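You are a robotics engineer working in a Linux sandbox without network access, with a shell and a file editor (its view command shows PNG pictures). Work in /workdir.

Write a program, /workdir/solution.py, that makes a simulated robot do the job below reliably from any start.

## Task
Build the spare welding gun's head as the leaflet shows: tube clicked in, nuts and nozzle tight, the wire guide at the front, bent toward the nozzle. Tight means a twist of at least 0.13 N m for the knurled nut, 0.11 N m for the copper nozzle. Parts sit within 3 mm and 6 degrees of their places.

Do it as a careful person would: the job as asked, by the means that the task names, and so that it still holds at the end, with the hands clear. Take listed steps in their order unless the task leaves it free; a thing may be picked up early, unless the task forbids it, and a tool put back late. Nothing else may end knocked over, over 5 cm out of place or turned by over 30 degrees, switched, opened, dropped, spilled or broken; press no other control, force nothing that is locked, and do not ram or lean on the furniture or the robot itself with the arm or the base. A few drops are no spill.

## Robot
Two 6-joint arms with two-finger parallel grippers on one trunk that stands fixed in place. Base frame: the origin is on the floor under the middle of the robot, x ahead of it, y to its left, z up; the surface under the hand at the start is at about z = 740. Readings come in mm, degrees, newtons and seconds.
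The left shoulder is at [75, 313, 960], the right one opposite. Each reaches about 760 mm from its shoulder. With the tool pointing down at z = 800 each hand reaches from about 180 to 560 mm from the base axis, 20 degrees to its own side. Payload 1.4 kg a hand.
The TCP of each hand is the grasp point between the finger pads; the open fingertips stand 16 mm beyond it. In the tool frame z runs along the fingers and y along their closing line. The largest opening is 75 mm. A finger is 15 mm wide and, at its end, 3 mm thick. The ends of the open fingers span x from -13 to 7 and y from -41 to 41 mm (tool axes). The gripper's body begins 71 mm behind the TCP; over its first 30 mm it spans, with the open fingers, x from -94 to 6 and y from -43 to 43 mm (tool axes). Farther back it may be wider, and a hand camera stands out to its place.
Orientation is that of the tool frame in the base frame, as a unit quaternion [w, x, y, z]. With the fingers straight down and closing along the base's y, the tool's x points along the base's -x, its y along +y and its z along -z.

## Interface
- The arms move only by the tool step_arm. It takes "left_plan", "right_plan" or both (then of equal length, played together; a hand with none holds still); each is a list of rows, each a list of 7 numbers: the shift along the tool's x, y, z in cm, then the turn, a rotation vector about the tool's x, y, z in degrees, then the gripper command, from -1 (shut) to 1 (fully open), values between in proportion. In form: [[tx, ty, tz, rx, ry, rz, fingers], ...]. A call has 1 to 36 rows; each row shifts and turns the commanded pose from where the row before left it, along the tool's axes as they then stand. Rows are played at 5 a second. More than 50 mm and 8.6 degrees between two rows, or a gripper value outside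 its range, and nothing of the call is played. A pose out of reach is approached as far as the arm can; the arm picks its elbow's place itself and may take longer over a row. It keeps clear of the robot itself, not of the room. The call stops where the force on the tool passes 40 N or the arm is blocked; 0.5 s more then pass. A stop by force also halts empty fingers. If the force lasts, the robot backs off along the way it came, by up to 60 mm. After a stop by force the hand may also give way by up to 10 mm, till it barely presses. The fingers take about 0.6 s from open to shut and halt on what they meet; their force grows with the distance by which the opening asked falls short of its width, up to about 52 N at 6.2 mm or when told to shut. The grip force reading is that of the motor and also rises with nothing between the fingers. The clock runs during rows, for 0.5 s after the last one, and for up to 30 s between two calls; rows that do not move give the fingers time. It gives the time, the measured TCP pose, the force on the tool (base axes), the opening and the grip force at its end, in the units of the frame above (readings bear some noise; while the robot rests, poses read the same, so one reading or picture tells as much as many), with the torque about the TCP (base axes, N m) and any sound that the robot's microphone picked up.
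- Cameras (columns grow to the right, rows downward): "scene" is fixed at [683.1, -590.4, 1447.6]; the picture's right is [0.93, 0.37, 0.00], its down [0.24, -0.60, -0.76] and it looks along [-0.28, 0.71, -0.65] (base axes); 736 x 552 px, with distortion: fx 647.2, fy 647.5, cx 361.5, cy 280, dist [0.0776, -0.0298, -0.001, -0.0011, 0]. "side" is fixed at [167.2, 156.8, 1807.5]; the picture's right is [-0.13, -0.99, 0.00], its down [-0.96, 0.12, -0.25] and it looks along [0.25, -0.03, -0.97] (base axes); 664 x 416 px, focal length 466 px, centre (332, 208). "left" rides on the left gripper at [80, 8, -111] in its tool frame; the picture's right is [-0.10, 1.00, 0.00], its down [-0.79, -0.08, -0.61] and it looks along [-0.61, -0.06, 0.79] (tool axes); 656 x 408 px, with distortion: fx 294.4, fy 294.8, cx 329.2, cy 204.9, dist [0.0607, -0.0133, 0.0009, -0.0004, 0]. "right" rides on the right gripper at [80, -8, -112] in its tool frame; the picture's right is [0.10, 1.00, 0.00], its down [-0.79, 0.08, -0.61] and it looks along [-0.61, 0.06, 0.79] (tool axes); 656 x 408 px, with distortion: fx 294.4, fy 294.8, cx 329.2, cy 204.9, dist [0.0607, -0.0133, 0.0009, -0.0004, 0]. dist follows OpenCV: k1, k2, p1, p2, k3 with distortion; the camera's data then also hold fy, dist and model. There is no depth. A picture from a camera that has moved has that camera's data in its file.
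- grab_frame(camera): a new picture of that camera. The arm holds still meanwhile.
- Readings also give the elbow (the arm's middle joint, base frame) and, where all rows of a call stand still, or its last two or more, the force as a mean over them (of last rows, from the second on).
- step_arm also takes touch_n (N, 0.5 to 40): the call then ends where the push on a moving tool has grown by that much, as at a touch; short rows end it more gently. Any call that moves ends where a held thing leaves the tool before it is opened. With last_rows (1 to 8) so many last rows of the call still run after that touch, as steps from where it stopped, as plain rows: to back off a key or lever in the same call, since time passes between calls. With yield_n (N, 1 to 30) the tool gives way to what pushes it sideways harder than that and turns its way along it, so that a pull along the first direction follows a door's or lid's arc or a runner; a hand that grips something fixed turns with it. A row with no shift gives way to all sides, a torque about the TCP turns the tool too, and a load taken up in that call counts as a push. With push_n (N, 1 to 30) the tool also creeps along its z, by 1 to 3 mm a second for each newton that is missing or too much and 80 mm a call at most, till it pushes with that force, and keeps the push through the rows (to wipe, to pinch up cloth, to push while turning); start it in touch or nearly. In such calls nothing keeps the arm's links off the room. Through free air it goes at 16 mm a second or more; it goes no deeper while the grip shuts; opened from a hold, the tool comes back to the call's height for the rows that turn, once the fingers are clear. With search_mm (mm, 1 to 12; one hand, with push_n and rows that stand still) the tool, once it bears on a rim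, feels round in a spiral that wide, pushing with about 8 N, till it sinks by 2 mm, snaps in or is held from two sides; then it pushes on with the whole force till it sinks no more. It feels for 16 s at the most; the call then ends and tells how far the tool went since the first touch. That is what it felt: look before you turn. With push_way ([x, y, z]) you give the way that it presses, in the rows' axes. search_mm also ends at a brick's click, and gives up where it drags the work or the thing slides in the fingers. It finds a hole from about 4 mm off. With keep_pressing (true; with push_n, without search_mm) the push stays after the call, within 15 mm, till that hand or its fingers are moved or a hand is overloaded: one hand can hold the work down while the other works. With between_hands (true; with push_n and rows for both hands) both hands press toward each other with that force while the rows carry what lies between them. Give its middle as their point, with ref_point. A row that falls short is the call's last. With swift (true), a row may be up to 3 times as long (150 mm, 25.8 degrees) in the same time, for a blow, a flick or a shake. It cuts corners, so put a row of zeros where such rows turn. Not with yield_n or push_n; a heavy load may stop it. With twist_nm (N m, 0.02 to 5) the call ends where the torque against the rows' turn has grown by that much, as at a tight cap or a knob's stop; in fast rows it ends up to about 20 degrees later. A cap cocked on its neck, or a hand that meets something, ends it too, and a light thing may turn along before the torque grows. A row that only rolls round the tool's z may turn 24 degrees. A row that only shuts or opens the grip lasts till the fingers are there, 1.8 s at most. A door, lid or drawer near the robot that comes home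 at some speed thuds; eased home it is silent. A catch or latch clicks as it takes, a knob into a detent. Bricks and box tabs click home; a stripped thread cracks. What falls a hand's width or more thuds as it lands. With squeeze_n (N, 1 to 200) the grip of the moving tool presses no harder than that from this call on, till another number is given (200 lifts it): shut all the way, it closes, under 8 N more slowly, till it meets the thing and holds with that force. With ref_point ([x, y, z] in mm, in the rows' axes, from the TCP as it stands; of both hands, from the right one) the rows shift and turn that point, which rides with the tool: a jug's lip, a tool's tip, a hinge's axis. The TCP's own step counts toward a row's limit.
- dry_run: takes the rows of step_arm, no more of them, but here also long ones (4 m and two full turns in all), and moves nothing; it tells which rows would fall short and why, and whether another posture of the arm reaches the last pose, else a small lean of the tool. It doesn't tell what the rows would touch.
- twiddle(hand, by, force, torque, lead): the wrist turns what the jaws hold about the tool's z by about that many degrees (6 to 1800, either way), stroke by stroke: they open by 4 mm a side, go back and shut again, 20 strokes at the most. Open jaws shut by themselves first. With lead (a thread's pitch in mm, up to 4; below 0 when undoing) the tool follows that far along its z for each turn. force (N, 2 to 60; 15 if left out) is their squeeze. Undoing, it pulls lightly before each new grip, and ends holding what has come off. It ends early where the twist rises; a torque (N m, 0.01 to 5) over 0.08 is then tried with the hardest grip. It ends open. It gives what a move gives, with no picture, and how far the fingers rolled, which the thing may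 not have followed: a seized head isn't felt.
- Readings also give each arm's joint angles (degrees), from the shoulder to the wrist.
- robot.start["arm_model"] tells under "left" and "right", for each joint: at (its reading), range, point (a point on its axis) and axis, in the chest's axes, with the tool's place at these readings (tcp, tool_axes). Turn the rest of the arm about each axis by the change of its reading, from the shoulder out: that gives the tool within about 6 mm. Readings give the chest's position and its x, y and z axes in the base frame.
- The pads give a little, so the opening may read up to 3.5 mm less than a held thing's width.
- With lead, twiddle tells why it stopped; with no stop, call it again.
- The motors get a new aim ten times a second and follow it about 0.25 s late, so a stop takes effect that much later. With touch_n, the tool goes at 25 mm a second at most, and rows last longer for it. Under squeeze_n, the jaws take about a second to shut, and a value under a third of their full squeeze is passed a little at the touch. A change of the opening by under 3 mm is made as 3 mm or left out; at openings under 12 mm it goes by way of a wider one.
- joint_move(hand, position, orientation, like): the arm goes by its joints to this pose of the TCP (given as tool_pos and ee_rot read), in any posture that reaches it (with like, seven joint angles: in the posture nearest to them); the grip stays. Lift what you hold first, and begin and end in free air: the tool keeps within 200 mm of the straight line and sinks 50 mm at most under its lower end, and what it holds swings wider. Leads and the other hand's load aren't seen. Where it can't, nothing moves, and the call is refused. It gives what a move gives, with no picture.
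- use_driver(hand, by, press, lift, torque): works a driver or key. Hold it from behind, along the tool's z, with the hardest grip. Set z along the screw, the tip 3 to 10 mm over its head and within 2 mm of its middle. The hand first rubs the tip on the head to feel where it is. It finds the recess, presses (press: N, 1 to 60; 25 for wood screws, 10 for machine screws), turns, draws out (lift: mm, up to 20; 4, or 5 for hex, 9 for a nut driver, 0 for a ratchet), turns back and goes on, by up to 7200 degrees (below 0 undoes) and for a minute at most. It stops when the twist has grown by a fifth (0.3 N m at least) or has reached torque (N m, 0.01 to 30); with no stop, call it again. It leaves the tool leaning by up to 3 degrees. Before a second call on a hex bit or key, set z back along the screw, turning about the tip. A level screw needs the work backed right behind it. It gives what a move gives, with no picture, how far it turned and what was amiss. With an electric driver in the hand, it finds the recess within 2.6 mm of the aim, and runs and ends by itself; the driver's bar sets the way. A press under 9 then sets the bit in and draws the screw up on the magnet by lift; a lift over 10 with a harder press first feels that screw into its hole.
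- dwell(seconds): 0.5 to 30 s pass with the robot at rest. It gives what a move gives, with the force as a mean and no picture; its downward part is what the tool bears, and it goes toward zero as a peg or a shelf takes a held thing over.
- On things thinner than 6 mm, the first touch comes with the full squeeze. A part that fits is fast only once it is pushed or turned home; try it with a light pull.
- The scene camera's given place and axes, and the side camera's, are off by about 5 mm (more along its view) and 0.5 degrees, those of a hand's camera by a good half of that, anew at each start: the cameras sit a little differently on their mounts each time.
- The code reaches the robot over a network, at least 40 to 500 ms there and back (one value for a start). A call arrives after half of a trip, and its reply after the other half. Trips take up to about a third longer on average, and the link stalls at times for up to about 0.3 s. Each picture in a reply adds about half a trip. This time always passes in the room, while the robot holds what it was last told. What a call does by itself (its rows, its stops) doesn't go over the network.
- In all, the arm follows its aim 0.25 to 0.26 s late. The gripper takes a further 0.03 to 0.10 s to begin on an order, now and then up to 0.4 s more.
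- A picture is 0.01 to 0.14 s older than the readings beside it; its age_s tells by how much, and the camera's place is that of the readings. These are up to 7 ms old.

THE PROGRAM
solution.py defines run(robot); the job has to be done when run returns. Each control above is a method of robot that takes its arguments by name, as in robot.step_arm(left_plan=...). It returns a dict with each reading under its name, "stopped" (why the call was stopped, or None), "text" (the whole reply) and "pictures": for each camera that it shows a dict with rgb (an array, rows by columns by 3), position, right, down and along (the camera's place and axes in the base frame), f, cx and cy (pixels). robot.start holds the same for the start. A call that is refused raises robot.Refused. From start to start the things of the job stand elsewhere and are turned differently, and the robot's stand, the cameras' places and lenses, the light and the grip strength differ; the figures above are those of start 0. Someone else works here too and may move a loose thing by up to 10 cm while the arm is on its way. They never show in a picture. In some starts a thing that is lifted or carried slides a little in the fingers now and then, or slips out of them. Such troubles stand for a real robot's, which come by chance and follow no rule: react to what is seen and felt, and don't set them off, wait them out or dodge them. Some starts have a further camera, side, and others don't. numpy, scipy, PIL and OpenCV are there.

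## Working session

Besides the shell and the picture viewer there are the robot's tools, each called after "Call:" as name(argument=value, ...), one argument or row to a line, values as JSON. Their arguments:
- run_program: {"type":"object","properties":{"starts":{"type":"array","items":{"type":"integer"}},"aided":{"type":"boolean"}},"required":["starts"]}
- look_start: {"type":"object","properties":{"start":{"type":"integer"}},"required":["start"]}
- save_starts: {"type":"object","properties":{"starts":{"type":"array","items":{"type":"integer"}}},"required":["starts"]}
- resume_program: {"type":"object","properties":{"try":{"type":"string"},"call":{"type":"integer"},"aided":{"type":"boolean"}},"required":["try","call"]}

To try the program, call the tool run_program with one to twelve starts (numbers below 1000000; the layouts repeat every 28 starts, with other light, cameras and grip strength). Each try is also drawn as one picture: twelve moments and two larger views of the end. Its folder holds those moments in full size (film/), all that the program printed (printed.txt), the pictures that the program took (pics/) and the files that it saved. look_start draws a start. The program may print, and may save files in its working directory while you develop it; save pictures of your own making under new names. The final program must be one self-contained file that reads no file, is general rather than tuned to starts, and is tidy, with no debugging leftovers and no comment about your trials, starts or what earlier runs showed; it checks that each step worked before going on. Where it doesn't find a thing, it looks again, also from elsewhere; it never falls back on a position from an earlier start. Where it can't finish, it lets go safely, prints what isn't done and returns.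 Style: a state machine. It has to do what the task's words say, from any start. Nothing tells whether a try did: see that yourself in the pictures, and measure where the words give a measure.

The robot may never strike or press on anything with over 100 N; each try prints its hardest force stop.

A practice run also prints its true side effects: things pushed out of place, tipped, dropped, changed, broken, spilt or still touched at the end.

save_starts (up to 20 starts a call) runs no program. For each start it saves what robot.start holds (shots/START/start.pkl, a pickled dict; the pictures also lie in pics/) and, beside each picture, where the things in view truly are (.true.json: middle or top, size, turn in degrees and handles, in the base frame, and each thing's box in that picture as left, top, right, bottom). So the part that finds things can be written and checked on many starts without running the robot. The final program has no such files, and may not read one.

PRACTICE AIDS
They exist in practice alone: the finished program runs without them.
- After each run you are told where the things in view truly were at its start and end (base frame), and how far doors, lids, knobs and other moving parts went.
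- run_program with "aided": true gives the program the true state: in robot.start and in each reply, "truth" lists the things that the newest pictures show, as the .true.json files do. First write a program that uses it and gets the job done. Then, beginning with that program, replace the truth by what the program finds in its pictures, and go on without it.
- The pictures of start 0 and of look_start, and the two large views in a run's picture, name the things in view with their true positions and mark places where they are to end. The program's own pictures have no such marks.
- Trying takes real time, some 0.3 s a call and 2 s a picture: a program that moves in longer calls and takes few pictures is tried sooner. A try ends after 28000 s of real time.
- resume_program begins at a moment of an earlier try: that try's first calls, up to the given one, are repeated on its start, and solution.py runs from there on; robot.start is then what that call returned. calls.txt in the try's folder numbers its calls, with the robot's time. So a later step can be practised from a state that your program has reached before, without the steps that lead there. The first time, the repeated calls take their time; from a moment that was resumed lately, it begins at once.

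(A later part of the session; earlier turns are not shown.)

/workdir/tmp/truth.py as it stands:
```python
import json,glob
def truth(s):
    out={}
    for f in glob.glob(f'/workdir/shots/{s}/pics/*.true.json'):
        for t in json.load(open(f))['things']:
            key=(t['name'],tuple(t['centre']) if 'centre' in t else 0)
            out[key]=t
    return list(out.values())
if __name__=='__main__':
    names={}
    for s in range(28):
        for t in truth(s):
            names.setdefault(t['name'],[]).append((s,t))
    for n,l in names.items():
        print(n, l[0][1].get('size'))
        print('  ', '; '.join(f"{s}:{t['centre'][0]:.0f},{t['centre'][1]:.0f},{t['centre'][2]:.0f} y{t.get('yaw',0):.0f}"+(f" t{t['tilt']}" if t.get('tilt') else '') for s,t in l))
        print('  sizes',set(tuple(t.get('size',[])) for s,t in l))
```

```bash
cd /workdir; cat src/c_vision.py src/d_world.py
```

```text
# ---------------------------------------------------------------------------------------------
# Pictures: colours, edges, and the fit of a shape to them
# ---------------------------------------------------------------------------------------------

GAMMA = 2.2


def ramp(x, zero, one):
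    return np.clip((x - zero) / (one - zero), 0, 1)


def colour_maps(rgb):
    """How much each pixel looks like each material, judged against the table's wood."""
    logs = np.log(cv2.GaussianBlur(rgb.astype(np.float32), (0, 0), 0.9) + 6)
    tones = np.dstack([logs[..., 0] - logs[..., 1], logs[..., 2] - logs[..., 1], logs.mean(2)])
    wood = (np.abs(tones[..., 0] - 0.2) < 0.17) & (np.abs(tones[..., 1] + 0.42) < 0.16) & (tones[..., 2] > 3.9)
    tones -= np.median(tones[wood], 0) if wood.sum() > 2000 else (0.2, -0.41, 4.8)
    red, blue, light = np.moveaxis(tones, 2, 0)
    plain = ramp(red, -0.55, -0.42) * ramp(red, 0.15, 0.0) * ramp(blue, 0.72, 0.58)
    return {
        "green": ramp(red, -0.4, -0.65) * ramp(blue, 0.45, 0.25),
        "blue": ramp(red, -0.35, -0.55) * ramp(blue, 0.4, 0.6),
        "red": ramp(red, 0.5, 0.7) * ramp(blue, -0.45, -0.3),
        "copper": ramp(red, 0.1, 0.22) * ramp(red, 0.85, 0.7) * ramp(blue, 0.1, 0.0),
        "brass": ramp(blue, -0.08, -0.2) * ramp(red, 0.32, 0.22) * ramp(red, -0.25, -0.12),
        "grey": plain * ramp(blue, 0.08, 0.17) * ramp(light, -0.8, -0.55),
        "dark": plain * ramp(blue, -0.05, 0.08) * ramp(light, -0.25, -0.55),
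        "white": plain * ramp(red, -0.24, -0.18) * ramp(blue, 0.12, 0.2) * ramp(light, -0.1, 0.1),
        "wood": ramp(np.abs(red), 0.16, 0.1) * ramp(np.abs(blue), 0.17, 0.1) * ramp(light, -1.2, -0.9),
    }


class Picture:
    """Works in the camera's frame. Its screens are (shape, pose) pairs that may stand in the way."""

    def __init__(self, data):
        self.rgb = data["rgb"]
        self.size = np.array(self.rgb.shape[1::-1])
        self.focal = np.array([data["f"], data.get("fy", data["f"])])
        self.centre = np.array([data["cx"], data["cy"]]) - 0.5
        self.dist = np.array(data.get("dist", np.zeros(5)), float)
        self.light = cv2.GaussianBlur((self.rgb.astype(np.float32) / 128) ** GAMMA * 128, (0, 0), 0.6)
        self.colours = colour_maps(self.rgb)
        self.screens = []

    def pixels(self, points):
        flat = np.clip(points[..., :2] / np.maximum(points[..., 2:], 1), -1.7, 1.7)
        x, y = flat[..., 0], flat[..., 1]
        k1, k2, p1, p2, k3 = self.dist
        r = x * x + y * y
        gain = 1 + r * (k1 + r * (k2 + r * k3))
        return np.stack([x * gain + 2 * p1 * x * y + p2 * (r + 2 * x * x),
                         y * gain + p1 * (r + 2 * y * y) + 2 * p2 * x * y], -1) * self.focal + self.centre

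    def rays(self, pixels):
        rays = np.c_[(pixels - self.centre) / self.focal, np.ones(len(pixels))]
        for _ in range(5):
            rays[:, :2] += 0.9 * (pixels - self.pixels(rays)) / self.focal
        return rays

    def shows(self, shape, pose, points):
        """Which points of the shape are in the picture with nothing in front of them."""
        spots = apply(pose, points)
        seen = (spots[:, 2] > 30) & (np.abs(self.pixels(spots) - self.size / 2) < self.size / 2 - 5).all(1)
        seen[seen] = ~shape.hides(points[seen], inverse(pose)[:3, 3])
        for screen, place in self.screens:
            back = inverse(place)
            seen[seen] = ~screen.hides(apply(back, spots[seen]), back[:3, 3], 1.0, 2.5)
        return seen

    def edge_offsets(self, pixels, normals, reach):
        """The strongest edges across each pixel: how far along the normal, and how clear (0 to 1)."""
        steps = np.arange(-reach - 1.5, reach + 1.51, 0.5)
        profile = 0
        for aside in (-1, 0, 1):
            line = (pixels + aside * normals[:, ::-1] * [-1, 1])[:, None] + steps[:, None] * normals[:, None]
            profile += cv2.remap(self.light, line.astype(np.float32), None, cv2.INTER_CUBIC,
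                                 borderMode=cv2.BORDER_REPLICATE) / 3
        rise = profile[:, 2:] - profile[:, :-2]
        mean = rise.mean(2)
        slope = np.sqrt(mean ** 2 + 1.5 * ((rise - mean[..., None]) ** 2).sum(2))
        a, b, c = slope[:, :-2], slope[:, 1:-1], slope[:, 2:]
        contrast = b / GAMMA / (np.maximum(profile[:, 2:-2].mean(2), 4) / 128) ** (1 - 1 / GAMMA)
        contrast *= (b >= a) & (b > c)
        offsets = steps[2:-2] + 0.25 * (a - c) / np.minimum(a - 2 * b + c, -1e-6)
        best = np.argsort(-contrast, 1)[:, :2 + int(reach / 3)]
        return np.take_along_axis(offsets, best, 1), ramp(np.take_along_axis(contrast, best, 1), 2, 9)

    def edge_model(self, shape, pose):
        """Pixels and normals of the visible edges, and how they move with a twist of the shape."""
        points, tangents = shape.edges(inverse(pose)[:3, 3])
        seen = self.shows(shape, pose, points)
        points, tangents = points[seen], tangents[seen]
        pixels = self.pixels(apply(pose, points))
        rates = np.stack([self.pixels(apply(pose, points + 0.1 * e)) - pixels for e in np.eye(3)], 1) * 10
        along = np.einsum("ni,nij->nj", tangents, rates)
        normals = along[:, ::-1] * [-1, 1] / (norm(along)[:, None] + 1e-9)
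        pull = np.einsum("nij,nj->ni", rates, normals)
        long = norm(along) > 0.25 * norm(pull)
        return pixels[long], normals[long], np.c_[pull, np.cross(points, pull) * RAD][long]

    def colour_share(self, shape, pose):
        """The share of the visible surface that has the shape's colour, and the share that is visible."""
        points, normals, colours = shape.skin
        sight = inverse(pose)[:3, 3] - points
        facing = (normals * sight).sum(1) / norm(sight)
        front = facing > 0.1
        seen = front & self.shows(shape, pose, points + 0.3 * normals)
        x, y = self.pixels(apply(pose, points[seen])).round().astype(int).T
        likeness = np.array([self.colours[c][j, i] for c, i, j in zip(colours[seen], x, y)])
        weight = facing[seen].sum() + 1e-9
        return (likeness @ facing[seen] / weight if seen.any() else 0.0), weight / facing[front].sum()

    def silhouette(self, solids, pose, size, corner=(0, 0)):
        mask = np.zeros(size[::-1], np.uint8)
        for solid in solids:
            spots = apply(pose, solid.corners)
            if spots[:, 2].min() > 5:
                outline = cv2.convexHull(((self.pixels(spots) - corner) * 8).astype(np.int32))
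                cv2.fillConvexPoly(mask, outline, 1, cv2.LINE_8, 3)
        return mask


class Match:
    """The fit of a shape's edges to a picture, from a guess of its pose and that guess's covariance."""

    NOISE, STARTS = 0.6, 240

    def __init__(self, picture, shape, guess, spread):
        self.pose, self.samples, self.quality = guess, 0, 0.0
        self.firmness, self.pull = np.zeros((6, 6)), np.zeros(6)
        prior = np.linalg.inv(spread)
        rng = np.random.default_rng(1)
        for narrowing in (1.0, 0.25, 0.0, 0.0):
            pixels, normals, rates = picture.edge_model(shape, self.pose)
            if len(pixels) < 8:
                return
            blur = narrowing * np.sqrt(np.einsum("ni,ij,nj->n", rates, spread, rates)).mean()
            offsets, clear = picture.edge_offsets(pixels, normals, round(min(2 + 3 * blur, 30)))
            starts = rng.multivariate_normal(np.zeros(6), spread, 1 + int(self.STARTS * min(blur / 3, 1)))
            starts[0] = 0
            home = untwist(inverse(self.pose) @ guess)
            step, weights, aims = self._descend(rates, offsets, clear, narrowing * starts, home, prior, blur)
            self.pose = self.pose @ twist(step)
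        self.samples, self.quality = len(pixels), weights.mean()
        weights = weights / self.NOISE ** 2
        self.firmness = rates.T @ (rates * weights[:, None])
        self.pull = rates.T @ (weights * (aims - rates @ step))

    def _descend(self, rates, offsets, clear, steps, home, prior, blur):
        squares = (rates[:, :, None] * rates[:, None]).reshape(-1, 36)
        for width in np.geomspace(min(0.7 + 0.5 * blur, 3.5), 0.6, 7):
            near = clear * np.exp(-0.5 * ((offsets - (steps @ rates.T)[..., None]) / width) ** 2)
            found = near.sum(2)
            weights = found / (found + 0.12)
            aims = (near * offsets).sum(2) / (found + 1e-12)
            away = steps - home
            score = 0.5 * np.log1p(found / 0.25).sum(1) - 0.5 * ((away @ prior) * away).sum(1)
            keep = np.argsort(-score)[:1 + int(0.6 * len(steps))]
            weights, aims = weights[keep], aims[keep]
            trust = weights / max(width, self.NOISE) ** 2
            steps = np.linalg.solve((trust @ squares).reshape(-1, 6, 6) + prior,
                                    ((trust * aims) @ rates + prior @ home)[..., None])[..., 0]
        return steps[0], weights[0], aims[0]


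# ---------------------------------------------------------------------------------------------
# The estimate of the room: one Kalman filter over the arms' errors and the things' poses
# ---------------------------------------------------------------------------------------------

TABLE_HEIGHT = 740.0
FINGERS, PALM, OPEN_JAWS = {side: finger_shape(side) for side in (-1, 1)}, palm_shape(), open_jaws_shape()


def variances(*sigmas):
    return np.diag(np.square(np.array(sigmas, float)))


class Node:
    """An uncertain pose; span names its six numbers in the filter."""

    def __init__(self, pose, span):
        self.pose, self.span = pose, span


class Belief:
    def __init__(self):
        self.cov, self.nodes = np.zeros((0, 0)), []

    def add(self, pose, cov):
        self.cov = np.pad(self.cov, (0, 6))
        self.nodes.append(Node(pose, slice(len(self.cov) - 6, len(self.cov))))
        self.reset(self.nodes[-1], pose, cov)
        return self.nodes[-1]

    def reset(self, node, pose, cov):
        self.fade(node, 0.0, cov)
        node.pose = pose

    def fade(self, node, keep, cov):
        self.cov[node.span] *= keep
        self.cov[:, node.span] *= keep
        self.cov[node.span, node.span] += (1 - keep ** 2) * cov

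    def loosen(self, node, cov):
        self.cov[node.span, node.span] += cov

    def rates(self, chain):
        """The twist of a chain's end, in the gun's frame, for each number of the filter."""
        rates = np.zeros((6, len(self.cov)))
        for node, pose in chain:
            rates[:, node.span] = adjoint(pose)
        return rates

    def fuse(self, relation, pose, firmness, pull):
        """Takes in a measured pose; relation() gives its expected value and that value's rates."""
        moved = np.zeros(len(self.cov))
        for _ in range(3):
            expected, rates = relation()
            gap = untwist(inverse(pose) @ expected) - rates @ moved
            gain = self.cov @ rates.T @ np.linalg.inv(np.eye(6) + firmness @ rates @ self.cov @ rates.T)
            step = gain @ (pull - firmness @ gap) - moved
            for node in self.nodes:
                node.pose = node.pose @ twist(step[node.span])
            moved += step
        self.cov -= gain @ firmness @ rates @ self.cov
        self.cov = (self.cov + self.cov.T) / 2


class ArmModel:
    """Where the tool and its camera truly are for given joint readings."""

    SWAY = variances(0.6, 0.6, 0.6, 0.13, 0.13, 0.13)

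    def __init__(self, hand, belief, base):
        self.hand, self.belief, self.base = hand, belief, base
        self.foot = belief.add(arm_foot(hand), variances(4, 4, 4, 0.6, 0.6, 0.6))
        self.flaws = []
        for axis, sigma in zip((2, 1, 1, 1, 0, 2), (1.2, 1.2, 1.5, 3.0, 1.5, 1.5)):
            self.flaws.append(belief.add(np.eye(4), variances(0.7, 0.4, 1.2, *np.where(np.arange(3) == axis, sigma, 0.15))))
        self.flaws.append(belief.add(np.eye(4), self.SWAY))
        self.mount = belief.add(camera_mount(hand), variances(2.5, 2.5, 4, 0.35, 0.35, 0.35))
        self.q, self.gap = None, FULL_GAP

    def follow(self, q, gap):
        """The part of the error that the joints don't explain is forgotten as the arm moves."""
        if self.q is not None:
            keep = math.exp(-norm(q - self.q) / 30)
            sway = self.flaws[-1]
            sway.pose = blend(np.eye(4), sway.pose, keep)
            self.belief.fade(sway, keep, self.SWAY)
        self.q, self.gap = q, gap

    def poses(self, q):
        foot = self.base.pose @ self.foot.pose
        return [foot @ pose for pose in links(self.hand, q, [flaw.pose for flaw in self.flaws])]

    def chain(self):
        return [(self.base, self.base.pose), (self.foot, self.base.pose @ self.foot.pose),
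                *zip(self.flaws, self.poses(self.q))]

    def camera_chain(self):
        chain = self.chain()
        return chain + [(self.mount, chain[-1][1] @ self.mount.pose)]

    @property
    def tool(self):
        return self.poses(self.q)[-1]

    @property
    def camera(self):
        return self.tool @ self.mount.pose

    @property
    def home(self):
        """Where the arm's foot stands."""
        return (self.base.pose @ self.foot.pose)[:3, 3]

    def joints(self, tool, rounds=3):
        aim = inverse(self.base.pose @ self.foot.pose) @ tool
        for _ in range(rounds):
            aim = aim @ inverse(self.poses(joints_for(self.hand, aim))[-1]) @ tool
        return joints_for(self.hand, aim)

    def gripper(self, tool, gap):
        return [(PALM, tool)] + [(FINGERS[side], tool @ shift(y=side * gap / 2)) for side in FINGERS]


class Thing:
    """Rests are the ways it can lie on the table, each with the turn after which it looks the same."""

    def __init__(self, name, shape, rests):
        self.name, self.shape, self.rests = name, shape, rests
        self.node = None
        self.known = self.fitted = False
        self.holder = None

    def chain(self):
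        if self.holder is None:
            return [(self.node, self.node.pose)]
        chain = self.holder.chain()
        return chain + [(self.node, chain[-1][1] @ self.node.pose)]

    @property
    def pose(self):
        return self.chain()[-1][1]


def on_table(pose, slide, spin, lift=0.2, tip=0.2):
    """Covariance, in a thing's own frame, of sliding and spinning on a level surface."""
    A = np.kron(np.eye(2), pose[:3, :3].T)
    return A @ variances(slide, slide, lift, tip, tip, spin) @ A.T


class View(Picture):
    """A picture of a hand's camera, tied to the estimate of the room."""

    def __init__(self, data, arm, belief, things, arms):
        super().__init__(data)
        self.arm, self.belief, self.things, self.arms = arm, belief, things, arms

    def _screen_for(self, thing):
        bodies = [(t.shape, t.pose) for t in self.things if t.known and t is not thing]
        bodies += [body for arm in self.arms for body in arm.gripper(arm.tool, arm.gap)]
        back = inverse(self.arm.camera)
        self.screens = [(shape, back @ pose) for shape, pose in bodies]

    def _relation(self, chain):
        camera = self.arm.camera_chain()
        rates = self.belief.rates(chain) - self.belief.rates(camera)
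        return inverse(camera[-1][1]) @ chain[-1][1], adjoint(inverse(chain[-1][1])) @ rates

    def _fuse(self, chain, match):
        eye = inverse(match.pose)[:3, 3]
        floor = variances(0.12, 0.12, 0.12, 0.1, 0.1, 0.1)
        floor[:3, :3] += np.outer(eye, eye) * 0.003 ** 2
        soften = np.linalg.inv(np.eye(6) + match.firmness @ floor)
        self.belief.fuse(lambda: self._relation(chain()), match.pose, soften @ match.firmness, soften @ match.pull)

    def spread(self, chain):
        pose, rates = self._relation(chain)
        return pose, 2.0 * rates @ self.belief.cov @ rates.T + variances(0.3, 0.3, 0.3, 0.2, 0.2, 0.2)

    def measure_jaws(self):
        self.screens = []
        match = Match(self, OPEN_JAWS, *self.spread(self.arm.chain()))
        if match.quality > 0.6:
            self._fuse(self.arm.chain, match)
        return match.quality > 0.6

    def showing(self, thing):
        """How many of the thing's edge samples the picture should show."""
        self._screen_for(thing)
        return len(self.edge_model(thing.shape, inverse(self.arm.camera) @ thing.pose)[0])

    def measure(self, thing, guess=None, least=0.55):
        """Refines the estimate with the thing's edges; false if it isn't where it is expected."""
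        self._screen_for(thing)
        match = Match(self, thing.shape, *(guess or self.spread(thing.chain())))
        match.colour, match.shown = self.colour_share(thing.shape, match.pose)
        self.last = match
        if match.samples < 15 or match.quality < least or match.colour < min(0.45, 2 * (0.8 - match.quality)):
            return False
        self._fuse(thing.chain, match)
        return True

    def on_level(self, pixels, height):
        camera = self.arm.camera
        rays = self.rays(np.atleast_2d(pixels)) @ camera[:3, :3].T
        return camera[:3, 3] + rays * (height - camera[2, 3]) / np.minimum(rays[:, 2:], -1e-3)

    def _free(self):
        """The pixels in which no known thing can hide the one looked for."""
        hidden = np.zeros(self.size[::-1], np.uint8)
        for shape, pose in self.screens:
            hidden |= self.silhouette([s for s in shape.solids if s.colour != "wood"], pose, self.size)
        return 1 - cv2.dilate(hidden, np.ones((5, 5))).astype(np.float32)

    def _candidates(self, shape, rests):
        """Poses on the table whose outline covers a patch of the shape's colours, the best first."""
        free = self._free()
        maps = (free * np.max([self.colours[solid.colour] for solid in shape.solids], 0), free,
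                free * (1 - np.maximum(self.colours["wood"], self.colours["brass"])))
        blobs = np.uint8(free * self.colours[shape.solids[0].colour] > 0.5)
        _, _, stats, centres = cv2.connectedComponentsWithStats(cv2.morphologyEx(blobs, cv2.MORPH_CLOSE, np.ones((3, 3))))
        found = []
        for area, centre in zip(stats[1:, cv2.CC_STAT_AREA], centres[1:]):
            covers = [c for rest in rests if area > 25 for c in self._covers(shape, *rest, area, centre, maps)]
            found += sorted(covers, key=lambda c: -c[0])[:3]
        return sorted((c for c in found if c[0] > 0.35), key=lambda c: -c[0])

    def _covers(self, shape, rest, period, area, centre, maps):
        camera = self.arm.camera
        points, _, colours = shape.skin
        middle = apply(rest, points[colours == shape.solids[0].colour].mean(0))
        spot = self.on_level(centre, middle[2])[0]
        if norm(spot - camera[:3, 3]) > 750:
            return
        for yaw in np.arange(0, period, 12):
            pose = shift(*spot) @ turn(2, yaw) @ shift(*-middle) @ rest
            corners = self.pixels(apply(inverse(camera) @ pose, shape.corners))
            corner = np.floor(corners.min(0) - 6)
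            size = np.ceil(corners.max(0) + 7 - corner).astype(int)
            mask = self.silhouette(shape.solids, inverse(camera) @ pose, size, corner)
            if size.max() > 600 or not 0.12 < area / (mask.sum() + 1) < 2.5:
                continue
            reach = 3 + size.max() // 5
            ring = cv2.dilate(mask, np.ones((11, 11))) - cv2.dilate(mask, np.ones((3, 3)))
            covered, shown, foreign = (
                cv2.matchTemplate(cv2.warpAffine(image, np.c_[np.eye(2), reach - corner], (size + 2 * reach).tolist()),
                                  np.float32(kernel / kernel.sum()), cv2.TM_CCORR)
                for image, kernel in zip(maps, (mask, mask, ring)))
            _, best, _, place = cv2.minMaxLoc(covered / (0.7 * shown + 0.3) * (1 - 0.9 * foreign))
            best *= min(1, 1.5 * mask.sum() / area)
            yield best, shift(*self.on_level(centre + place - reach, middle[2])[0] - spot) @ pose

    def find(self, thing, rests):
        """Searches the table for a thing; gives its pose and the guess from which to measure it."""
        self._screen_for(thing)
        vivid = thing.shape.solids[0].colour in ("green", "blue", "red")
        best, back = (0.16 if vivid else 0.3, None), inverse(self.arm.camera)
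        for cover, pose in self._candidates(thing.shape, rests)[:6]:
            eye = inverse(back @ pose)[:3, 3]
            spread = on_table(pose, 0.008 * norm(eye), 7, 1.5, 2.5)
            spread[:3, :3] += np.outer(eye, eye) * 0.02 ** 2
            match = Match(self, thing.shape, back @ pose, spread)
            merit = match.quality * cover * self.colour_share(thing.shape, match.pose)[0]
            if match.samples >= 15 and match.quality > 0.62 and merit > best[0]:
                best = merit, (pose, (match.pose, spread / 9))
        self.merit = best[0]
        return best[1]

    def find_sheet(self, sheet, width):
        """The pose of a sheet that stands on the table, from the line where white meets wood."""
        self._screen_for(sheet)
        rim = (self._free() * self.colours["white"] > 0.5) & (cv2.dilate(self.colours["wood"], np.ones((5, 5))) > 0.8)
        spots = self.on_level(np.argwhere(rim)[:, ::-1], 0)[:, :2]
        spots = spots[norm(spots - self.arm.camera[:2, 3]) < 750]
        best = (60, None)
        for yaw in np.arange(-50, 51.0) if len(spots) else ():
            along, away = (spots @ turn(2, yaw)[:2, :2]).T
            counts, marks = np.histogram(away, np.arange(-1500, 1500, 3))
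            line = marks[np.convolve(counts, np.ones(3), "same").argmax()] + 1.5
            on_line = np.sort(along[np.abs(away - line) < 5])
            if len(on_line) > best[0]:
                ends = on_line[[4, -5]]
                best = len(on_line), turn(2, yaw) @ shift(ends.mean(), line) if abs(np.ptp(ends) - width) < 35 else None
        return best[1]
```

```bash
cd /workdir; cat src/e_motion.py src/f_parts.py src/g_job.py
```

```text
# ---------------------------------------------------------------------------------------------
# Moving the arms
# ---------------------------------------------------------------------------------------------

CAMERA_BODY, WRIST_BODY, FOREARM_BODY = camera_shape(), wrist_shape(), forearm_shape()
PARKED = np.array([-35.0, -12.0, 100.0, 65.0, 90.0, 0.0])


class Trouble(Exception):
    """A step did not work."""


class Arm(ArmModel):
    """The motors lag behind their command, so both the command and the readings are kept."""

    def __init__(self, hand, room):
        super().__init__(hand, room.belief, room.base)
        self.room, self.load, self.opening = room, None, FULL_GAP
        self.read()
        self.command = self.q

    def reading(self, name):
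        return np.array(self.room.readings[f"{self.hand}_{name}"])

    def read(self):
        T = shift(*self.reading("tool_pos"))
        T[:3, :3] = Rotation.from_quat(np.roll(self.reading("ee_rot"), -1)).as_matrix()
        self.follow(joints_for(self.hand, inverse(arm_foot(self.hand)) @ T), float(self.reading("finger_gap")))

    def bodies(self, q, gap):
        poses = self.poses(q)
        bodies = self.gripper(poses[-1], gap) + [(CAMERA_BODY, poses[-1]), (WRIST_BODY, poses[3]), (FOREARM_BODY, poses[2])]
        return bodies + ([(self.load.shape, poses[-1] @ self.load.node.pose)] if self.load else [])

    def height(self, q, gap):
        return np.min([shape.height(poses) for shape, poses in self.bodies(q, gap)], 0)

    def clearance(self, q, gap, points, most):
        """For each row of joint angles, how far the arm and its load stay from the points."""
        gaps = np.full(len(q), float(most))
        for shape, poses in self.bodies(q, gap):
            for some in np.array_split(np.arange(len(q)), 1 + len(q) // 300):
                gaps[some] = np.minimum(gaps[some], shape.clearance(poses[some], points, most))
        return gaps

    def step(self, rows, **options):
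        """Plays rows of shifts (mm) and turns; gives the reason of a stop, if any."""
        grip = 2 * self.opening / FULL_GAP - 1
        plan = [[*map(float, np.array(row) * [0.1, 0.1, 0.1, 1, 1, 1]), float(grip)] for row in rows]
        return self.room.call("step_arm", **{f"{self.hand}_plan": plan}, **options)["stopped"]

    def still(self, rows=1, **options):
        return self.step(np.zeros((rows, 6)), **options)

    def set_opening(self, opening, **options):
        self.opening = min(opening, FULL_GAP)
        self.still(**options)

    def play(self, path, pace=44.0, spin=7.8, **options):
        """Takes the command through these joint angles, by at most pace (mm) and spin (degrees) a row."""
        knots = np.vstack([self.command, path])
        dense = np.vstack([np.linspace(a, b, 12, endpoint=False) for a, b in zip(knots, knots[1:])] + [knots[-1:]])
        poses = links(self.hand, dense)[-1]
        moves = inverse(poses[:-1]) @ poses[1:]
        effort = np.maximum(norm(moves[:, :3, 3]) / pace, Rotation.from_matrix(moves[:, :3, :3]).magnitude() / RAD / spin)
        done = np.r_[0, np.cumsum(effort + 1e-9)]
        rates = np.ones(math.ceil(done[-1]))
        if len(rates) > 2:
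            rates = np.r_[0.5, rates[1:], 0.7, 0.3]
        marks = np.r_[0, np.cumsum(rates)] / rates.sum() * done[-1]
        stations = np.stack([np.interp(marks, done, column) for column in dense.T], 1)
        poses = links(self.hand, stations)[-1]
        rows = [untwist(move) for move in inverse(poses[:-1]) @ poses[1:]]
        for first in range(0, len(rows), 36):
            stopped = self.step(rows[first:first + 36], **options)
            self.command = self.q if stopped else stations[min(first + 36, len(rows))]
            if stopped:
                return stopped
        return None

    def line(self, start, goal):
        count = 2 + int(norm(goal[:3, 3] - start[:3, 3]) / 12)
        return self.joints(np.array([blend(start, goal, s) for s in np.linspace(0, 1, count)]))

    def glide(self, goal, pace=15.0, **options):
        """Moves straight to a pose, keeping the lead that the command has over the tool."""
        path = self.line(self.tool, goal)
        return self.play(path[1:] + self.command - path[0], pace, **options)

    def settle(self, goal, across, along, tries=8):
        """Corrects the command until the tool is within across (level) and along (upright) mm of a pose."""
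        for attempt in range(tries + 1):
            miss = self.tool[:3, 3] - goal[:3, 3]
            tilt = norm(untwist(inverse(goal) @ self.tool)[3:])
            if norm(miss[:2]) < across and abs(miss[2]) < along and tilt < 1.0:
                return True
            if attempt < tries and self.play([self.command + 0.9 * (self.joints(goal) - self.q)], 15):
                break
        return False

    def resync(self):
        """Sets the command to where the tool is."""
        T = arm_foot(self.hand) @ links(self.hand, self.q)[-1]
        self.command = self.q
        self.room.call("joint_move", hand=self.hand, position=T[:3, 3].tolist(),
                       orientation=np.roll(Rotation.from_matrix(T[:3, :3]).as_quat(), 1).tolist(),
                       like=np.insert(self.q, 2, 0).tolist())

    def route(self, goal):
        """The lowest way to these joint angles, raised at the shoulder, that stays clear of everything."""
        points = self.room.obstacles()
        gap = self.gap if self.load else max(self.gap, self.opening)
        best = (-np.inf, None)
        for lifts in sorted(((a, b) for a in (0, 6, 13, 22, 33) for b in (0, 6, 13, 22, 33)), key=sum):
            raised = [np.clip(q + np.array([0, -1, 0, 0.8, 0, 0]) * lift, *JOINT_RANGE.T) for q, lift in zip((self.q, goal), lifts)]
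            knots = [self.q, *raised, goal]
            path = np.vstack([np.linspace(a, b, 2 + int(np.abs(b - a).max() / 2)) for a, b in zip(knots, knots[1:])])
            tips = self.poses(path)[-1][:, :3, 3]
            gaps = np.minimum(self.clearance(path, gap, points, 30), self.height(path, gap))
            wanted = np.minimum(gaps[0] + 0.2 * norm(tips - tips[0]), gaps[-1] + 0.2 * norm(tips - tips[-1])) - 2
            spare = (gaps - np.minimum(wanted, 25)).min()
            best = max(best, (spare, knots[1:]), key=lambda b: b[0])
            if spare >= 0:
                break
        if best[0] < -8:
            raise Trouble(f"no clear way for the {self.hand} arm")
        return best[1]

    def travel(self, goal):
        if self.play(self.route(goal)):
            self.resync()
            raise Trouble(f"the {self.hand} arm was stopped on its way")

    def park(self):
        if np.abs(self.q - PARKED).max() > 5:
            self.travel(PARKED)


class Room:
    """The robot, its latest readings, and everything that is known about the things."""

    def __init__(self, robot):
        self.robot, self.readings = robot, dict(robot.start)
        self.belief = Belief()
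        self.base = self.belief.add(shift(z=-TABLE_HEIGHT), variances(0.1, 0.1, 3, 0.1, 0.1, 0.1))
        self.arms = [Arm(hand, self) for hand in HANDS]
        self.things = []

    def add(self, thing):
        thing.node = self.belief.add(np.eye(4), np.zeros((6, 6)))
        self.things.append(thing)
        return thing

    def call(self, name, **arguments):
        reply = getattr(self.robot, name)(**arguments)
        self.readings.update(reply)
        for arm in self.arms:
            arm.read()
        return reply

    def obstacles(self, without=None):
        bodies = [t for t in self.things if t.known and t.holder is None and t is not without]
        return np.vstack([np.zeros((0, 3))] + [apply(t.pose, np.vstack([t.shape.skin[0], t.shape.corners])) for t in bodies])

    def view(self, arm):
        reply = self.call("grab_frame", camera=arm.hand)
        return View(reply["pictures"][arm.hand], arm, self.belief, self.things, self.arms)


# ---------------------------------------------------------------------------------------------
# The parts, the ways to hold them, and the choice of hand and grasp
# ---------------------------------------------------------------------------------------------

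UPRIGHT = np.eye(4)
STANDOFF, HOVER, JAW_ROOM = 40.0, 5.0, 18.0


class Part(Thing):
    """A hold is a point of the part, the azimuths to come from, the width there and a cost.
    The part goes to place by sinking from rise mm above it; it looks the same when turned by period."""

    def __init__(self, name, kind, shape, rests, period, holds, place, rise):
        super().__init__(name, shape, [(shift(z=-shape.height(pose)) @ pose, p) for pose, p in rests])
        self.kind, self.place, self.rise = kind, place, rise
        self.turns = turn(2, np.arange(0, 360, period))
        ways = [(shift(*point) @ tool_axes(azimuth, tilt) @ shift(x=2, z=-depth), width, cost + 0.25 * depth)
                for point, azimuths, width, cost in holds for azimuth in azimuths
                for tilt in range(-170, 181, 10) for depth in (0, 4, 7, 10, 12, 14, 16)]
        self.grasps, self.widths, self.costs = (np.array(column) for column in zip(*ways))


def parts_in_order():
    """The leaflet's steps."""
    parts, level = [], SEAT
    on_edge, over, crosswise = turn(0, 90), turn(0, 180), (90, 270)
    for name, colour, height in (("collimator lens", "green", 12), ("focus lens", "blue", 12), ("seal frame", "dark", 9),
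                                 ("cover glass", "red", 12), ("front plate", "grey", 12)):
        boss = name == "front plate"
        middle = (0, 0, height / 2)
        parts.append(Part(name, "plate", plate_shape(colour, height, boss),
                          [(UPRIGHT, 180), (on_edge, 360 if boss else 180)] + [(over, 180)] * boss, 180,
                          [(middle, (0, 180), 40, 0), (middle, crosswise, 72, 2)], shift(z=level), STUD_TOP - level))
        level += height
    for side in (-1, 1):
        parts.append(Part("knurled nut", "nut", nut_shape(), [(UPRIGHT, 1), (over, 1), (on_edge, 360)], 15,
                          [((0, 0, 15), (0,), 20, 0)], shift(x=side * STUD_X, z=level), STUD_TOP - level))
    socket = level - 6
    parts.append(Part("scale tube", "tube", tube_shape(), [(on_edge, 360), (UPRIGHT, 1)], 15,
                      [((0, 0, 50), (0,), 15, 0)], shift(z=socket), 18))
    parts.append(Part("guide arm", "arm", guide_arm_shape(), [(UPRIGHT, 360)], 360,
                      [((0, -30, 6), crosswise, 17.7, 0), ((0, -15.7, 6), (0, 180), 58.9, 1)], shift(z=level), 65))
    parts.append(Part("copper nozzle", "nozzle", nozzle_shape(), [(UPRIGHT, 1), (turn(0, 108), 360)], 15,
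                      [((0, 0, 7), (0,), 22, 0)], shift(z=socket + 63), 8))
    parts.append(Part("wire guide", "wire", wire_guide_shape(),
                      [(turn(1, 90), 360), (turn(1, -90), 360)], 360,
                      [((0, 0, 29), (0, 90, 180, 270), 12.5, 0)], shift(y=SOCKET_Y, z=socket), 18))
    return parts


def grasp_costs(room, arm, part, pose, rise, among):
    """For each grasp of a part at this pose: its cost, and the turn of the part that gives it."""
    costs = np.full((len(part.turns), len(part.grasps)), np.inf)
    turns, grasps = np.nonzero(np.broadcast_to(among, costs.shape))
    tools = pose @ part.turns[turns] @ part.grasps[grasps]
    keep = FINGERS[1].height(tools) > 0
    turns, grasps, tools = turns[keep], grasps[keep], tools[keep]
    gaps = np.minimum(part.widths[grasps] + JAW_ROOM, FULL_GAP)
    stations = [arm.joints(T, 1) for T in (tools, shift(z=rise + 2 * HOVER) @ tools, tools @ shift(z=-STANDOFF))]
    free = np.min([joint_room(q) for q in stations], 0)
    keep = (free > 3) & (arm.height(stations[0], gaps) > 1.2)
    others, own = room.obstacles(part), apply(pose, part.shape.skin[0])
    clear = np.min([arm.clearance(q[keep], gaps[keep], points, 12)
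                    for q, points in zip(stations, (np.vstack([others, own]), others, np.vstack([others, own])))], 0)
    costs[turns[keep], grasps[keep]] = np.where(clear > 0.8, 6 / np.maximum(clear, 0.8) + 40 / free[keep], np.inf)
    return costs.min(0), costs.argmin(0)


class Plan:
    """Which arm takes a part by which grasp, and the pose to which it brings it."""

    def __init__(self, cost, arm, part, grasp, turns, goal, rise):
        self.cost, self.arm, self.rise = cost, arm, rise
        self.grasp = part.turns[turns[0]] @ part.grasps[grasp]
        self.goal = goal @ part.turns[turns[1]] @ inverse(part.turns[turns[0]])
        self.width = part.widths[grasp]


def direct_plan(room, part, pose, goal, rise):
    best = None
    for arm in room.arms:
        taking, first = grasp_costs(room, arm, part, pose, 25, True)
        giving, second = grasp_costs(room, arm, part, goal, rise, np.isfinite(taking))
        costs = taking + giving + part.costs
        k = costs.argmin()
        if np.isfinite(costs[k]) and (best is None or costs[k] < best.cost):
            best = Plan(costs[k], arm, part, k, (first[k], second[k]), goal, rise)
    return best


# ---------------------------------------------------------------------------------------------
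# The job
# ---------------------------------------------------------------------------------------------

def viewpoint(room, arm, target, distance, slant, swing=0.0):
    """Joint angles from which the camera sees a point ahead of the fingers, about as far and as slanted as asked."""
    far, tilt, aside = (a.ravel() for a in np.meshgrid(distance * np.array([0.85, 1, 1.15, 1.35, 1.6, 2]),
                                                       slant + np.arange(-20, 41, 10), swing + np.arange(-30, 31, 15)))
    away = np.asarray(target) - arm.home
    axes = tool_axes(math.degrees(math.atan2(away[1], away[0])) + aside, tilt - 19)
    tools = shift(*target) @ axes @ turn(1, -19) @ shift(z=-far) @ turn(1, 19) @ shift(*-arm.mount.pose[:3, 3])
    q = arm.joints(tools, 1)
    costs = np.abs(np.log(far / distance)) / 0.15 + np.abs(tilt - slant) / 10 + np.abs(aside - swing) / 15
    costs += 100 * (joint_room(q) < 4) + 100 * (tools[:, 2, 3] < 60)
    costs += 100 * (arm.clearance(q, FULL_GAP, room.obstacles(), 40) < 30)
    return q[costs.argmin()] if costs.min() < 100 else None


class Job:
    def __init__(self, robot):
        self.room = room = Room(robot)
        self.gun = room.add(Thing("gun", gun_shape(), [(UPRIGHT, 360)]))
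        self.leaflet = room.add(Thing("leaflet", leaflet_shape(), [(UPRIGHT, 360)]))
        self.block = room.add(Thing("block", block_shape(), [(UPRIGHT, 180)]))
        self.stand = room.add(Thing("stand", stand_shape(), [(UPRIGHT, 360)]))
        self.parts = [room.add(part) for part in parts_in_order()]
        self.tube, self.wire = (next(p for p in self.parts if p.kind == kind) for kind in ("tube", "wire"))
        self.gun.fitted = True
        self.plan = None

    def look_from(self, arm, *aim):
        q = viewpoint(self.room, arm, *aim)
        if q is None:
            return None
        arm.travel(q)
        return self.room.view(arm)

    def table_spots(self, arm):
        s = SIDE[arm.hand]
        return [apply(self.room.base.pose, (x, s * y, TABLE_HEIGHT)) for x, y in ((470, 60), (420, 350), (640, 230), (330, 80))]

    def find_gun(self, arm):
        room = self.room
        for k, spot in enumerate(self.table_spots(arm) * 2):
            view = self.look_from(arm, (0, 0, 40) if self.gun.known else spot, 450, 40, (0, 15, -15)[k % 3])
            found = view and view.measure_jaws() and view.find(self.gun, self.gun.rests)
            if not found or view.merit < 0.35:
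                continue
            if not self.gun.known:
                base = inverse(found[0]) @ room.base.pose
                about_gun = adjoint(inverse(base))
                room.belief.reset(room.base, base, about_gun @ variances(50, 50, 3, 0.1, 0.1, 12) @ about_gun.T)
            self.gun.known = True
            if view.measure(self.gun, found[1]):
                return view
        raise Trouble("the gun was not found")

    def refresh(self, view):
        """Measures all that the picture should show; gives the things that were seen."""
        seen = []
        for thing in sorted([self.gun] + self.parts, key=lambda t: not t.fitted):
            if thing.known and view.showing(thing) >= 25 and view.measure(thing):
                seen.append(thing)
        return seen

    def put(self, thing, pose, slide, spin):
        self.room.belief.reset(thing.node, pose, on_table(pose, slide, spin))
        thing.known = True

    def search(self, view, all_rests=False):
        """Looks in a picture for all that is not known yet."""
        if not self.leaflet.known:
            pose = view.find_sheet(self.leaflet, LEAFLET_WIDTH)
            if pose is not None:
                self.put(self.leaflet, pose, 0, 0)
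        if not self.block.known:
            found = view.find(self.stand, self.stand.rests)
            if found:
                self.put(self.stand, found[0], 30, 12)
                if view.measure(self.stand, found[1], 0.6):
                    self.put(self.block, self.stand.pose, 0, 0)
                    self.put(self.tube, self.stand.pose @ shift(*TUBE_IN_BLOCK), 4, 0)
                    self.put(self.wire, self.stand.pose @ shift(*WIRE_IN_BLOCK), 4, 5)
                self.stand.known = False
        for part in self.parts:
            rests = part.rests[:None if all_rests else {"nozzle": 2, "tube": 0, "wire": 0}.get(part.kind, 1)]
            found = not part.known and rests and view.find(part, rests)
            if found:
                self.put(part, found[0], 30, 12)
                part.known = view.measure(part, found[1], 0.62)

    def survey(self, arm):
        self.search(self.find_gun(arm))
        for distance, slant, swing in ((300, 55, -35), (260, 75, 0), (300, 55, 35)):
            view = self.look_from(arm, (0, 0, 60), distance, slant, swing)
            if view:
                view.measure_jaws()
                self.refresh(view)
                self.search(view)
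        for spot in self.table_spots(arm)[1:3]:
            view = self.look_from(arm, spot, 400, 30)
            if view:
                self.refresh(view)
                self.search(view)
        arm.park()

    def check(self, arm):
        """Takes a picture from where the arm is and measures all that it shows."""
        return self.refresh(self.room.view(arm))

    def take(self, part, plan):
        arm = plan.arm
        arm.opening = min(plan.width + JAW_ROOM, FULL_GAP)
        arm.travel(arm.joints(part.pose @ plan.grasp @ shift(z=-STANDOFF)))
        if part not in self.check(arm):
            raise Trouble(f"the {part.name} is not where it was")
        tool = part.pose @ plan.grasp
        arm.glide(tool @ shift(z=-14))
        arm.settle(tool @ shift(z=-14), 1.0, 3.0)
        arm.glide(tool, 8)
        arm.settle(tool, 1.5, 1.0)
        arm.set_opening(0, squeeze_n=30)
        arm.still(2)
        if abs(arm.gap - plan.width + 1) > 3.5:
            raise Trouble(f"the {part.name} is not between the fingers")
        off = untwist(inverse(part.pose @ plan.grasp) @ arm.tool) * [1, 0, 1, 0, 1, 0]
        grasp = plan.grasp @ twist(off)
        self.room.belief.reset(part.node, inverse(grasp), adjoint(grasp) @ variances(1.5, 0.3, 1.5, 0.7, 3, 0.7) @ adjoint(grasp).T)
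        part.holder, arm.load = arm, part
        arm.glide(shift(z=30) @ arm.tool)

    def hold_at(self, part, pose):
        """The tool pose that brings a held part to a pose."""
        return pose @ inverse(part.node.pose)

    def let_go(self, part, opening):
        arm = part.holder
        pose = part.pose
        arm.set_opening(opening)
        part.holder = arm.load = None
        self.room.belief.reset(part.node, pose, variances(1, 1, 1, 1, 1, 1))
```

```bash
cd /workdir; cat dev/devtail.py dev/lib.py dev/x3.py; cat shots/0/*scene*.true.json 2>/dev/null | head -c 3000; ls shots/0 shots/0/pics; ls runs runs/012_start0
```

```text
# ---- development only
import pickle, time, os
np.set_printoptions(precision=2,suppress=True,linewidth=200)
DEV=dict(calls=0,views=[],t0=time.time())
_call=Room.call
def _count(self,name,**kw):
    DEV['calls']+=1; r=_call(self,name,**kw); self.readings.pop('pictures',None)
    if r.get('stopped'): print(f"   [{DEV['calls']}] stopped:",r['stopped'])
    for line in r['text'].split('\n'):
        if any(w in line.lower() for w in ('sound','click','thud','crack','heard','microphone')): print(f"   [{DEV['calls']}] !!",line)
    return r
Room.call=_count
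_view=Room.view
def _keep(self,arm):
    reply=self.call("grab_frame",camera=arm.hand); data=reply["pictures"][arm.hand]
    DEV['views'].append(dict(data=data,hand=arm.hand,call=DEV['calls'],readings=dict(self.readings),fits=[]))
    return View(data,arm,self.belief,self.things,self.arms)
Room.view=_keep
_measure=View.measure
def _logm(self,thing,*a,**k):
    before=inverse(self.arm.tool)@thing.pose; ok=_measure(self,thing,*a,**k); m=self.last
    d=(self.arm.tool[:3,:3]@((inverse(self.arm.tool)@thing.pose)[:3,3]-before[:3,3]))
    DEV['views'][-1]['fits'].append((thing.name,m.pose,ok,m.quality,m.colour,m.shown,m.samples,d))
    return ok
View.measure=_logm
def fits(names=None):
    v=DEV['views'][-1]; print(f"  view {len(DEV['views'])-1} {v['hand']}:",'; '.join(f"{f[0][:9]}{'' if f[2] else ' FAIL'} q{f[3]:.2f} c{f[4]:.2f} n{f[6]} d{f[7].round(1)}" for f in v['fits'] if names is None or f[0] in names))
def checkpoint(job,name):
    robot=job.room.robot; job.room.robot=None
    pickle.dump((job,DEV['calls']),open(f'ck_{name}.pkl','wb')); job.room.robot=robot
    print(f"== checkpoint {name} call {DEV['calls']} t={job.room.readings['t']} real={time.time()-DEV['t0']:.0f}")
def restore(robot,path):
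    import sys
    class U(pickle.Unpickler):
        def find_class(self,m,n): return globals()[n] if n in globals() and isinstance(globals()[n],type) and not m.startswith(('numpy','scipy','builtins')) else super().find_class(m,n)
    job,DEV['calls']=U(open(path,'rb')).load(); job.room.robot=robot; return job
def dump(): pickle.dump(DEV['views'],open('views.pkl','wb')); pickle.dump(LOG,open('log.pkl','wb'))
def _register():
    import sys,types
    m=types.ModuleType('soldev'); sys.modules['soldev']=m
    for n,c in list(globals().items()):
        if isinstance(c,type) and c.__module__==Room.__module__ and c is not Room: c.__module__='soldev'; setattr(m,n,c)
    Room.__module__='soldev'; m.Room=Room
_register()

LOG=[]
def show(arm,part,goal,tag=''):
    d=untwist(inverse(goal)@part.pose); L=arm.poses(arm.command)[-1]; lead=L[:3,3]-arm.tool[:3,3]
    LOG.append(dict(tag=tag,hand=arm.hand,cmd=arm.command,q=arm.q,F=arm.reading('wrist_force'),M=arm.reading('moment'),off=d))
    print(f"[{DEV['calls']}] {tag:7s} off {d.round(1)} lead {lead.round(1)} F {arm.reading('wrist_force')}")
import glob,sys,pickle,time,os
_src=''.join(open(f).read() for f in sorted(glob.glob('/workdir/src/*.py')))
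open('/workdir/tmp/all.py','w').write(_src)
exec(compile(_src,'/workdir/tmp/all.py','exec'))
sys.path.insert(0,'/workdir/tmp')
from truth import truth
from show import load,tile,crop,plot
np.set_printoptions(precision=2,suppress=True,linewidth=200)
def start(s): return pickle.load(open(f'/workdir/shots/{s}/start.pkl','rb'))
def overlay(pic,items,f=3,box=None,pad=12):
    P=[pic.edge_model(sh,M)[0] for sh,M in items]; A=np.vstack(P)
    if box is None:
        if not len(A): return pic.rgb[::-1,::-1].copy()
        lo=np.maximum(A.min(0)-pad,0).astype(int); hi=np.minimum(A.max(0)+pad,pic.size).astype(int)
    else: lo=np.array(box[:2]); hi=np.array(box[2:])
    if f>20: f=f/max(hi-lo)
    im=cv2.resize(pic.rgb[lo[1]:hi[1],lo[0]:hi[0]],None,fx=f,fy=f,interpolation=cv2.INTER_CUBIC)
    for u in A: cv2.circle(im,tuple(np.round(((u-lo+.5)*f-.5)*16).astype(int)),14,(255,0,255),-1,cv2.LINE_AA,4)
    return np.ascontiguousarray(im[::-1,::-1])
def views(run,st='*'): return pickle.load(open(glob.glob(f'/workdir/runs/{int(run):03d}_start{st}/views.pkl')[0],'rb'))
SH={t.name:t.shape for t in parts_in_order()}; SH.update(gun=gun_shape(),leaflet=leaflet_shape(),block=block_shape(),stand=stand_shape())
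def vshow(V,idx,n=3,scale=.66,box=None,names=None,marks=True):
    ims=[]
    for i in idx:
        v=V[i]; p=Picture(v['data']); items=[(SH[f[0]],f[1]) for f in v['fits'] if marks and (names is None or f[0] in names)]
        im=overlay(p,items or [(OPEN_JAWS,shift(z=-500))],scale,box=box or (0,0,656,408)); cv2.putText(im,f"{i} {v['hand'][0]}",(2,14),0,.5,(0,255,255),1); ims.append(im)
    tile(ims,n)
PAL=dict(green=(0,200,0),blue=(0,80,255),red=(255,0,0),copper=(255,130,0),brass=(255,255,0),grey=(150,200,255),dark=(160,0,160),wood=(70,70,70))
def cmap(p):
    im=sum(p.colours[c][...,None]*np.array(v) for c,v in PAL.items()); im=np.maximum(im,p.colours['white'][...,None]*255)
    return np.clip(im,0,255).astype(np.uint8)[::-1,::-1]
def run(robot):
    job=restore(robot,'/workdir/runs/010_start0/ck_survey.pkl'); room=job.room
    try:
        part=job.parts[0]
        plan=direct_plan(room,part,part.pose,part.place,part.rise); arm=plan.arm
        job.take(part,plan); top=shift(z=plan.rise)@plan.goal
        arm.travel(arm.joints(job.hold_at(part,shift(z=14)@top))); job.check(arm); fits(); checkpoint(job,'held')
        def at(z,dx=0,dy=0): return job.hold_at(part,shift(dx,dy,z)@top)
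        def nudge(goal,gain=.9): arm.play([arm.command+gain*(arm.joints(goal)-arm.q)],8)
        for trial,(dx,dy) in enumerate([(0,0),(0,0),(1.2,0),(0,-1.2),(-2,1)]):
            print('trial',dx,dy)
            arm.glide(at(14)); arm.glide(at(6,dx,dy),6); arm.settle(at(5,dx,dy),0.7,2.5,4); job.check(arm); fits(['gun',part.name]); arm.settle(at(4,dx,dy),0.6,3,3); show(arm,part,top,'set')
            arm.glide(at(-8,dx,dy),3); show(arm,part,top,'land')
            for r in (2,3.5):
                if part.pose[2,3]>top[2,3]-2:
                    a=np.linspace(0,4*np.pi,25)[1:]; rr=r*np.minimum(1,np.minimum(a,a[-1]-a)/2); T=arm.poses(arm.command)[-1]
                    arm.play(arm.joints(shift(rr*np.cos(a),rr*np.sin(a),0)@T),2.5); show(arm,part,top,'wiggle')
            if part.pose[2,3]<top[2,3]-2 and trial<3:
                for k in range(8):
                    z=part.pose[2,3]-top[2,3]; lead=arm.poses(arm.command)[-1][2,3]-arm.tool[2,3]
                    if z<-64: break
                    nudge(at(max(z-(9 if lead>-12 else 2),-69))); show(arm,part,top,'down')
                if z<-64 and trial==1:
                    for k in range(4): arm.glide(shift(z=-10)@arm.tool); show(arm,part,top,'press')
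                    for d in ((8,0),(-16,0),(8,8),(0,-16),(0,8)): arm.glide(shift(*d)@arm.tool); show(arm,part,top,'side')
                    arm.glide(shift(z=40)@arm.tool); show(arm,part,top,'relax')
                job.check(arm); fits(['gun',part.name]); show(arm,part,top,'seen')
                for k in range(9):
                    z=part.pose[2,3]-top[2,3]
                    if z>0: break
                    nudge(at(z+14))
                show(arm,part,top,'up')
    finally: dump()
shots/0:
pics
start.pkl

shots/0/pics:
000_left.json
000_left.png
000_left.true.json
000_right.json
000_right.png
000_right.true.json
000_scene.json
000_scene.png
000_scene.true.json
000_side.json
000_side.png
000_side.true.json
runs:
003_start2
004_start0
005_start0
006_start14
007_start14
008_start14
009_start0
009_start14
010_start0
010_start14
011_start0
012_start0

runs/012_start0:
calls.txt
ck_held.pkl
film
film.png
log.pkl
pics
printed.txt
solution.py
views.pkl
```

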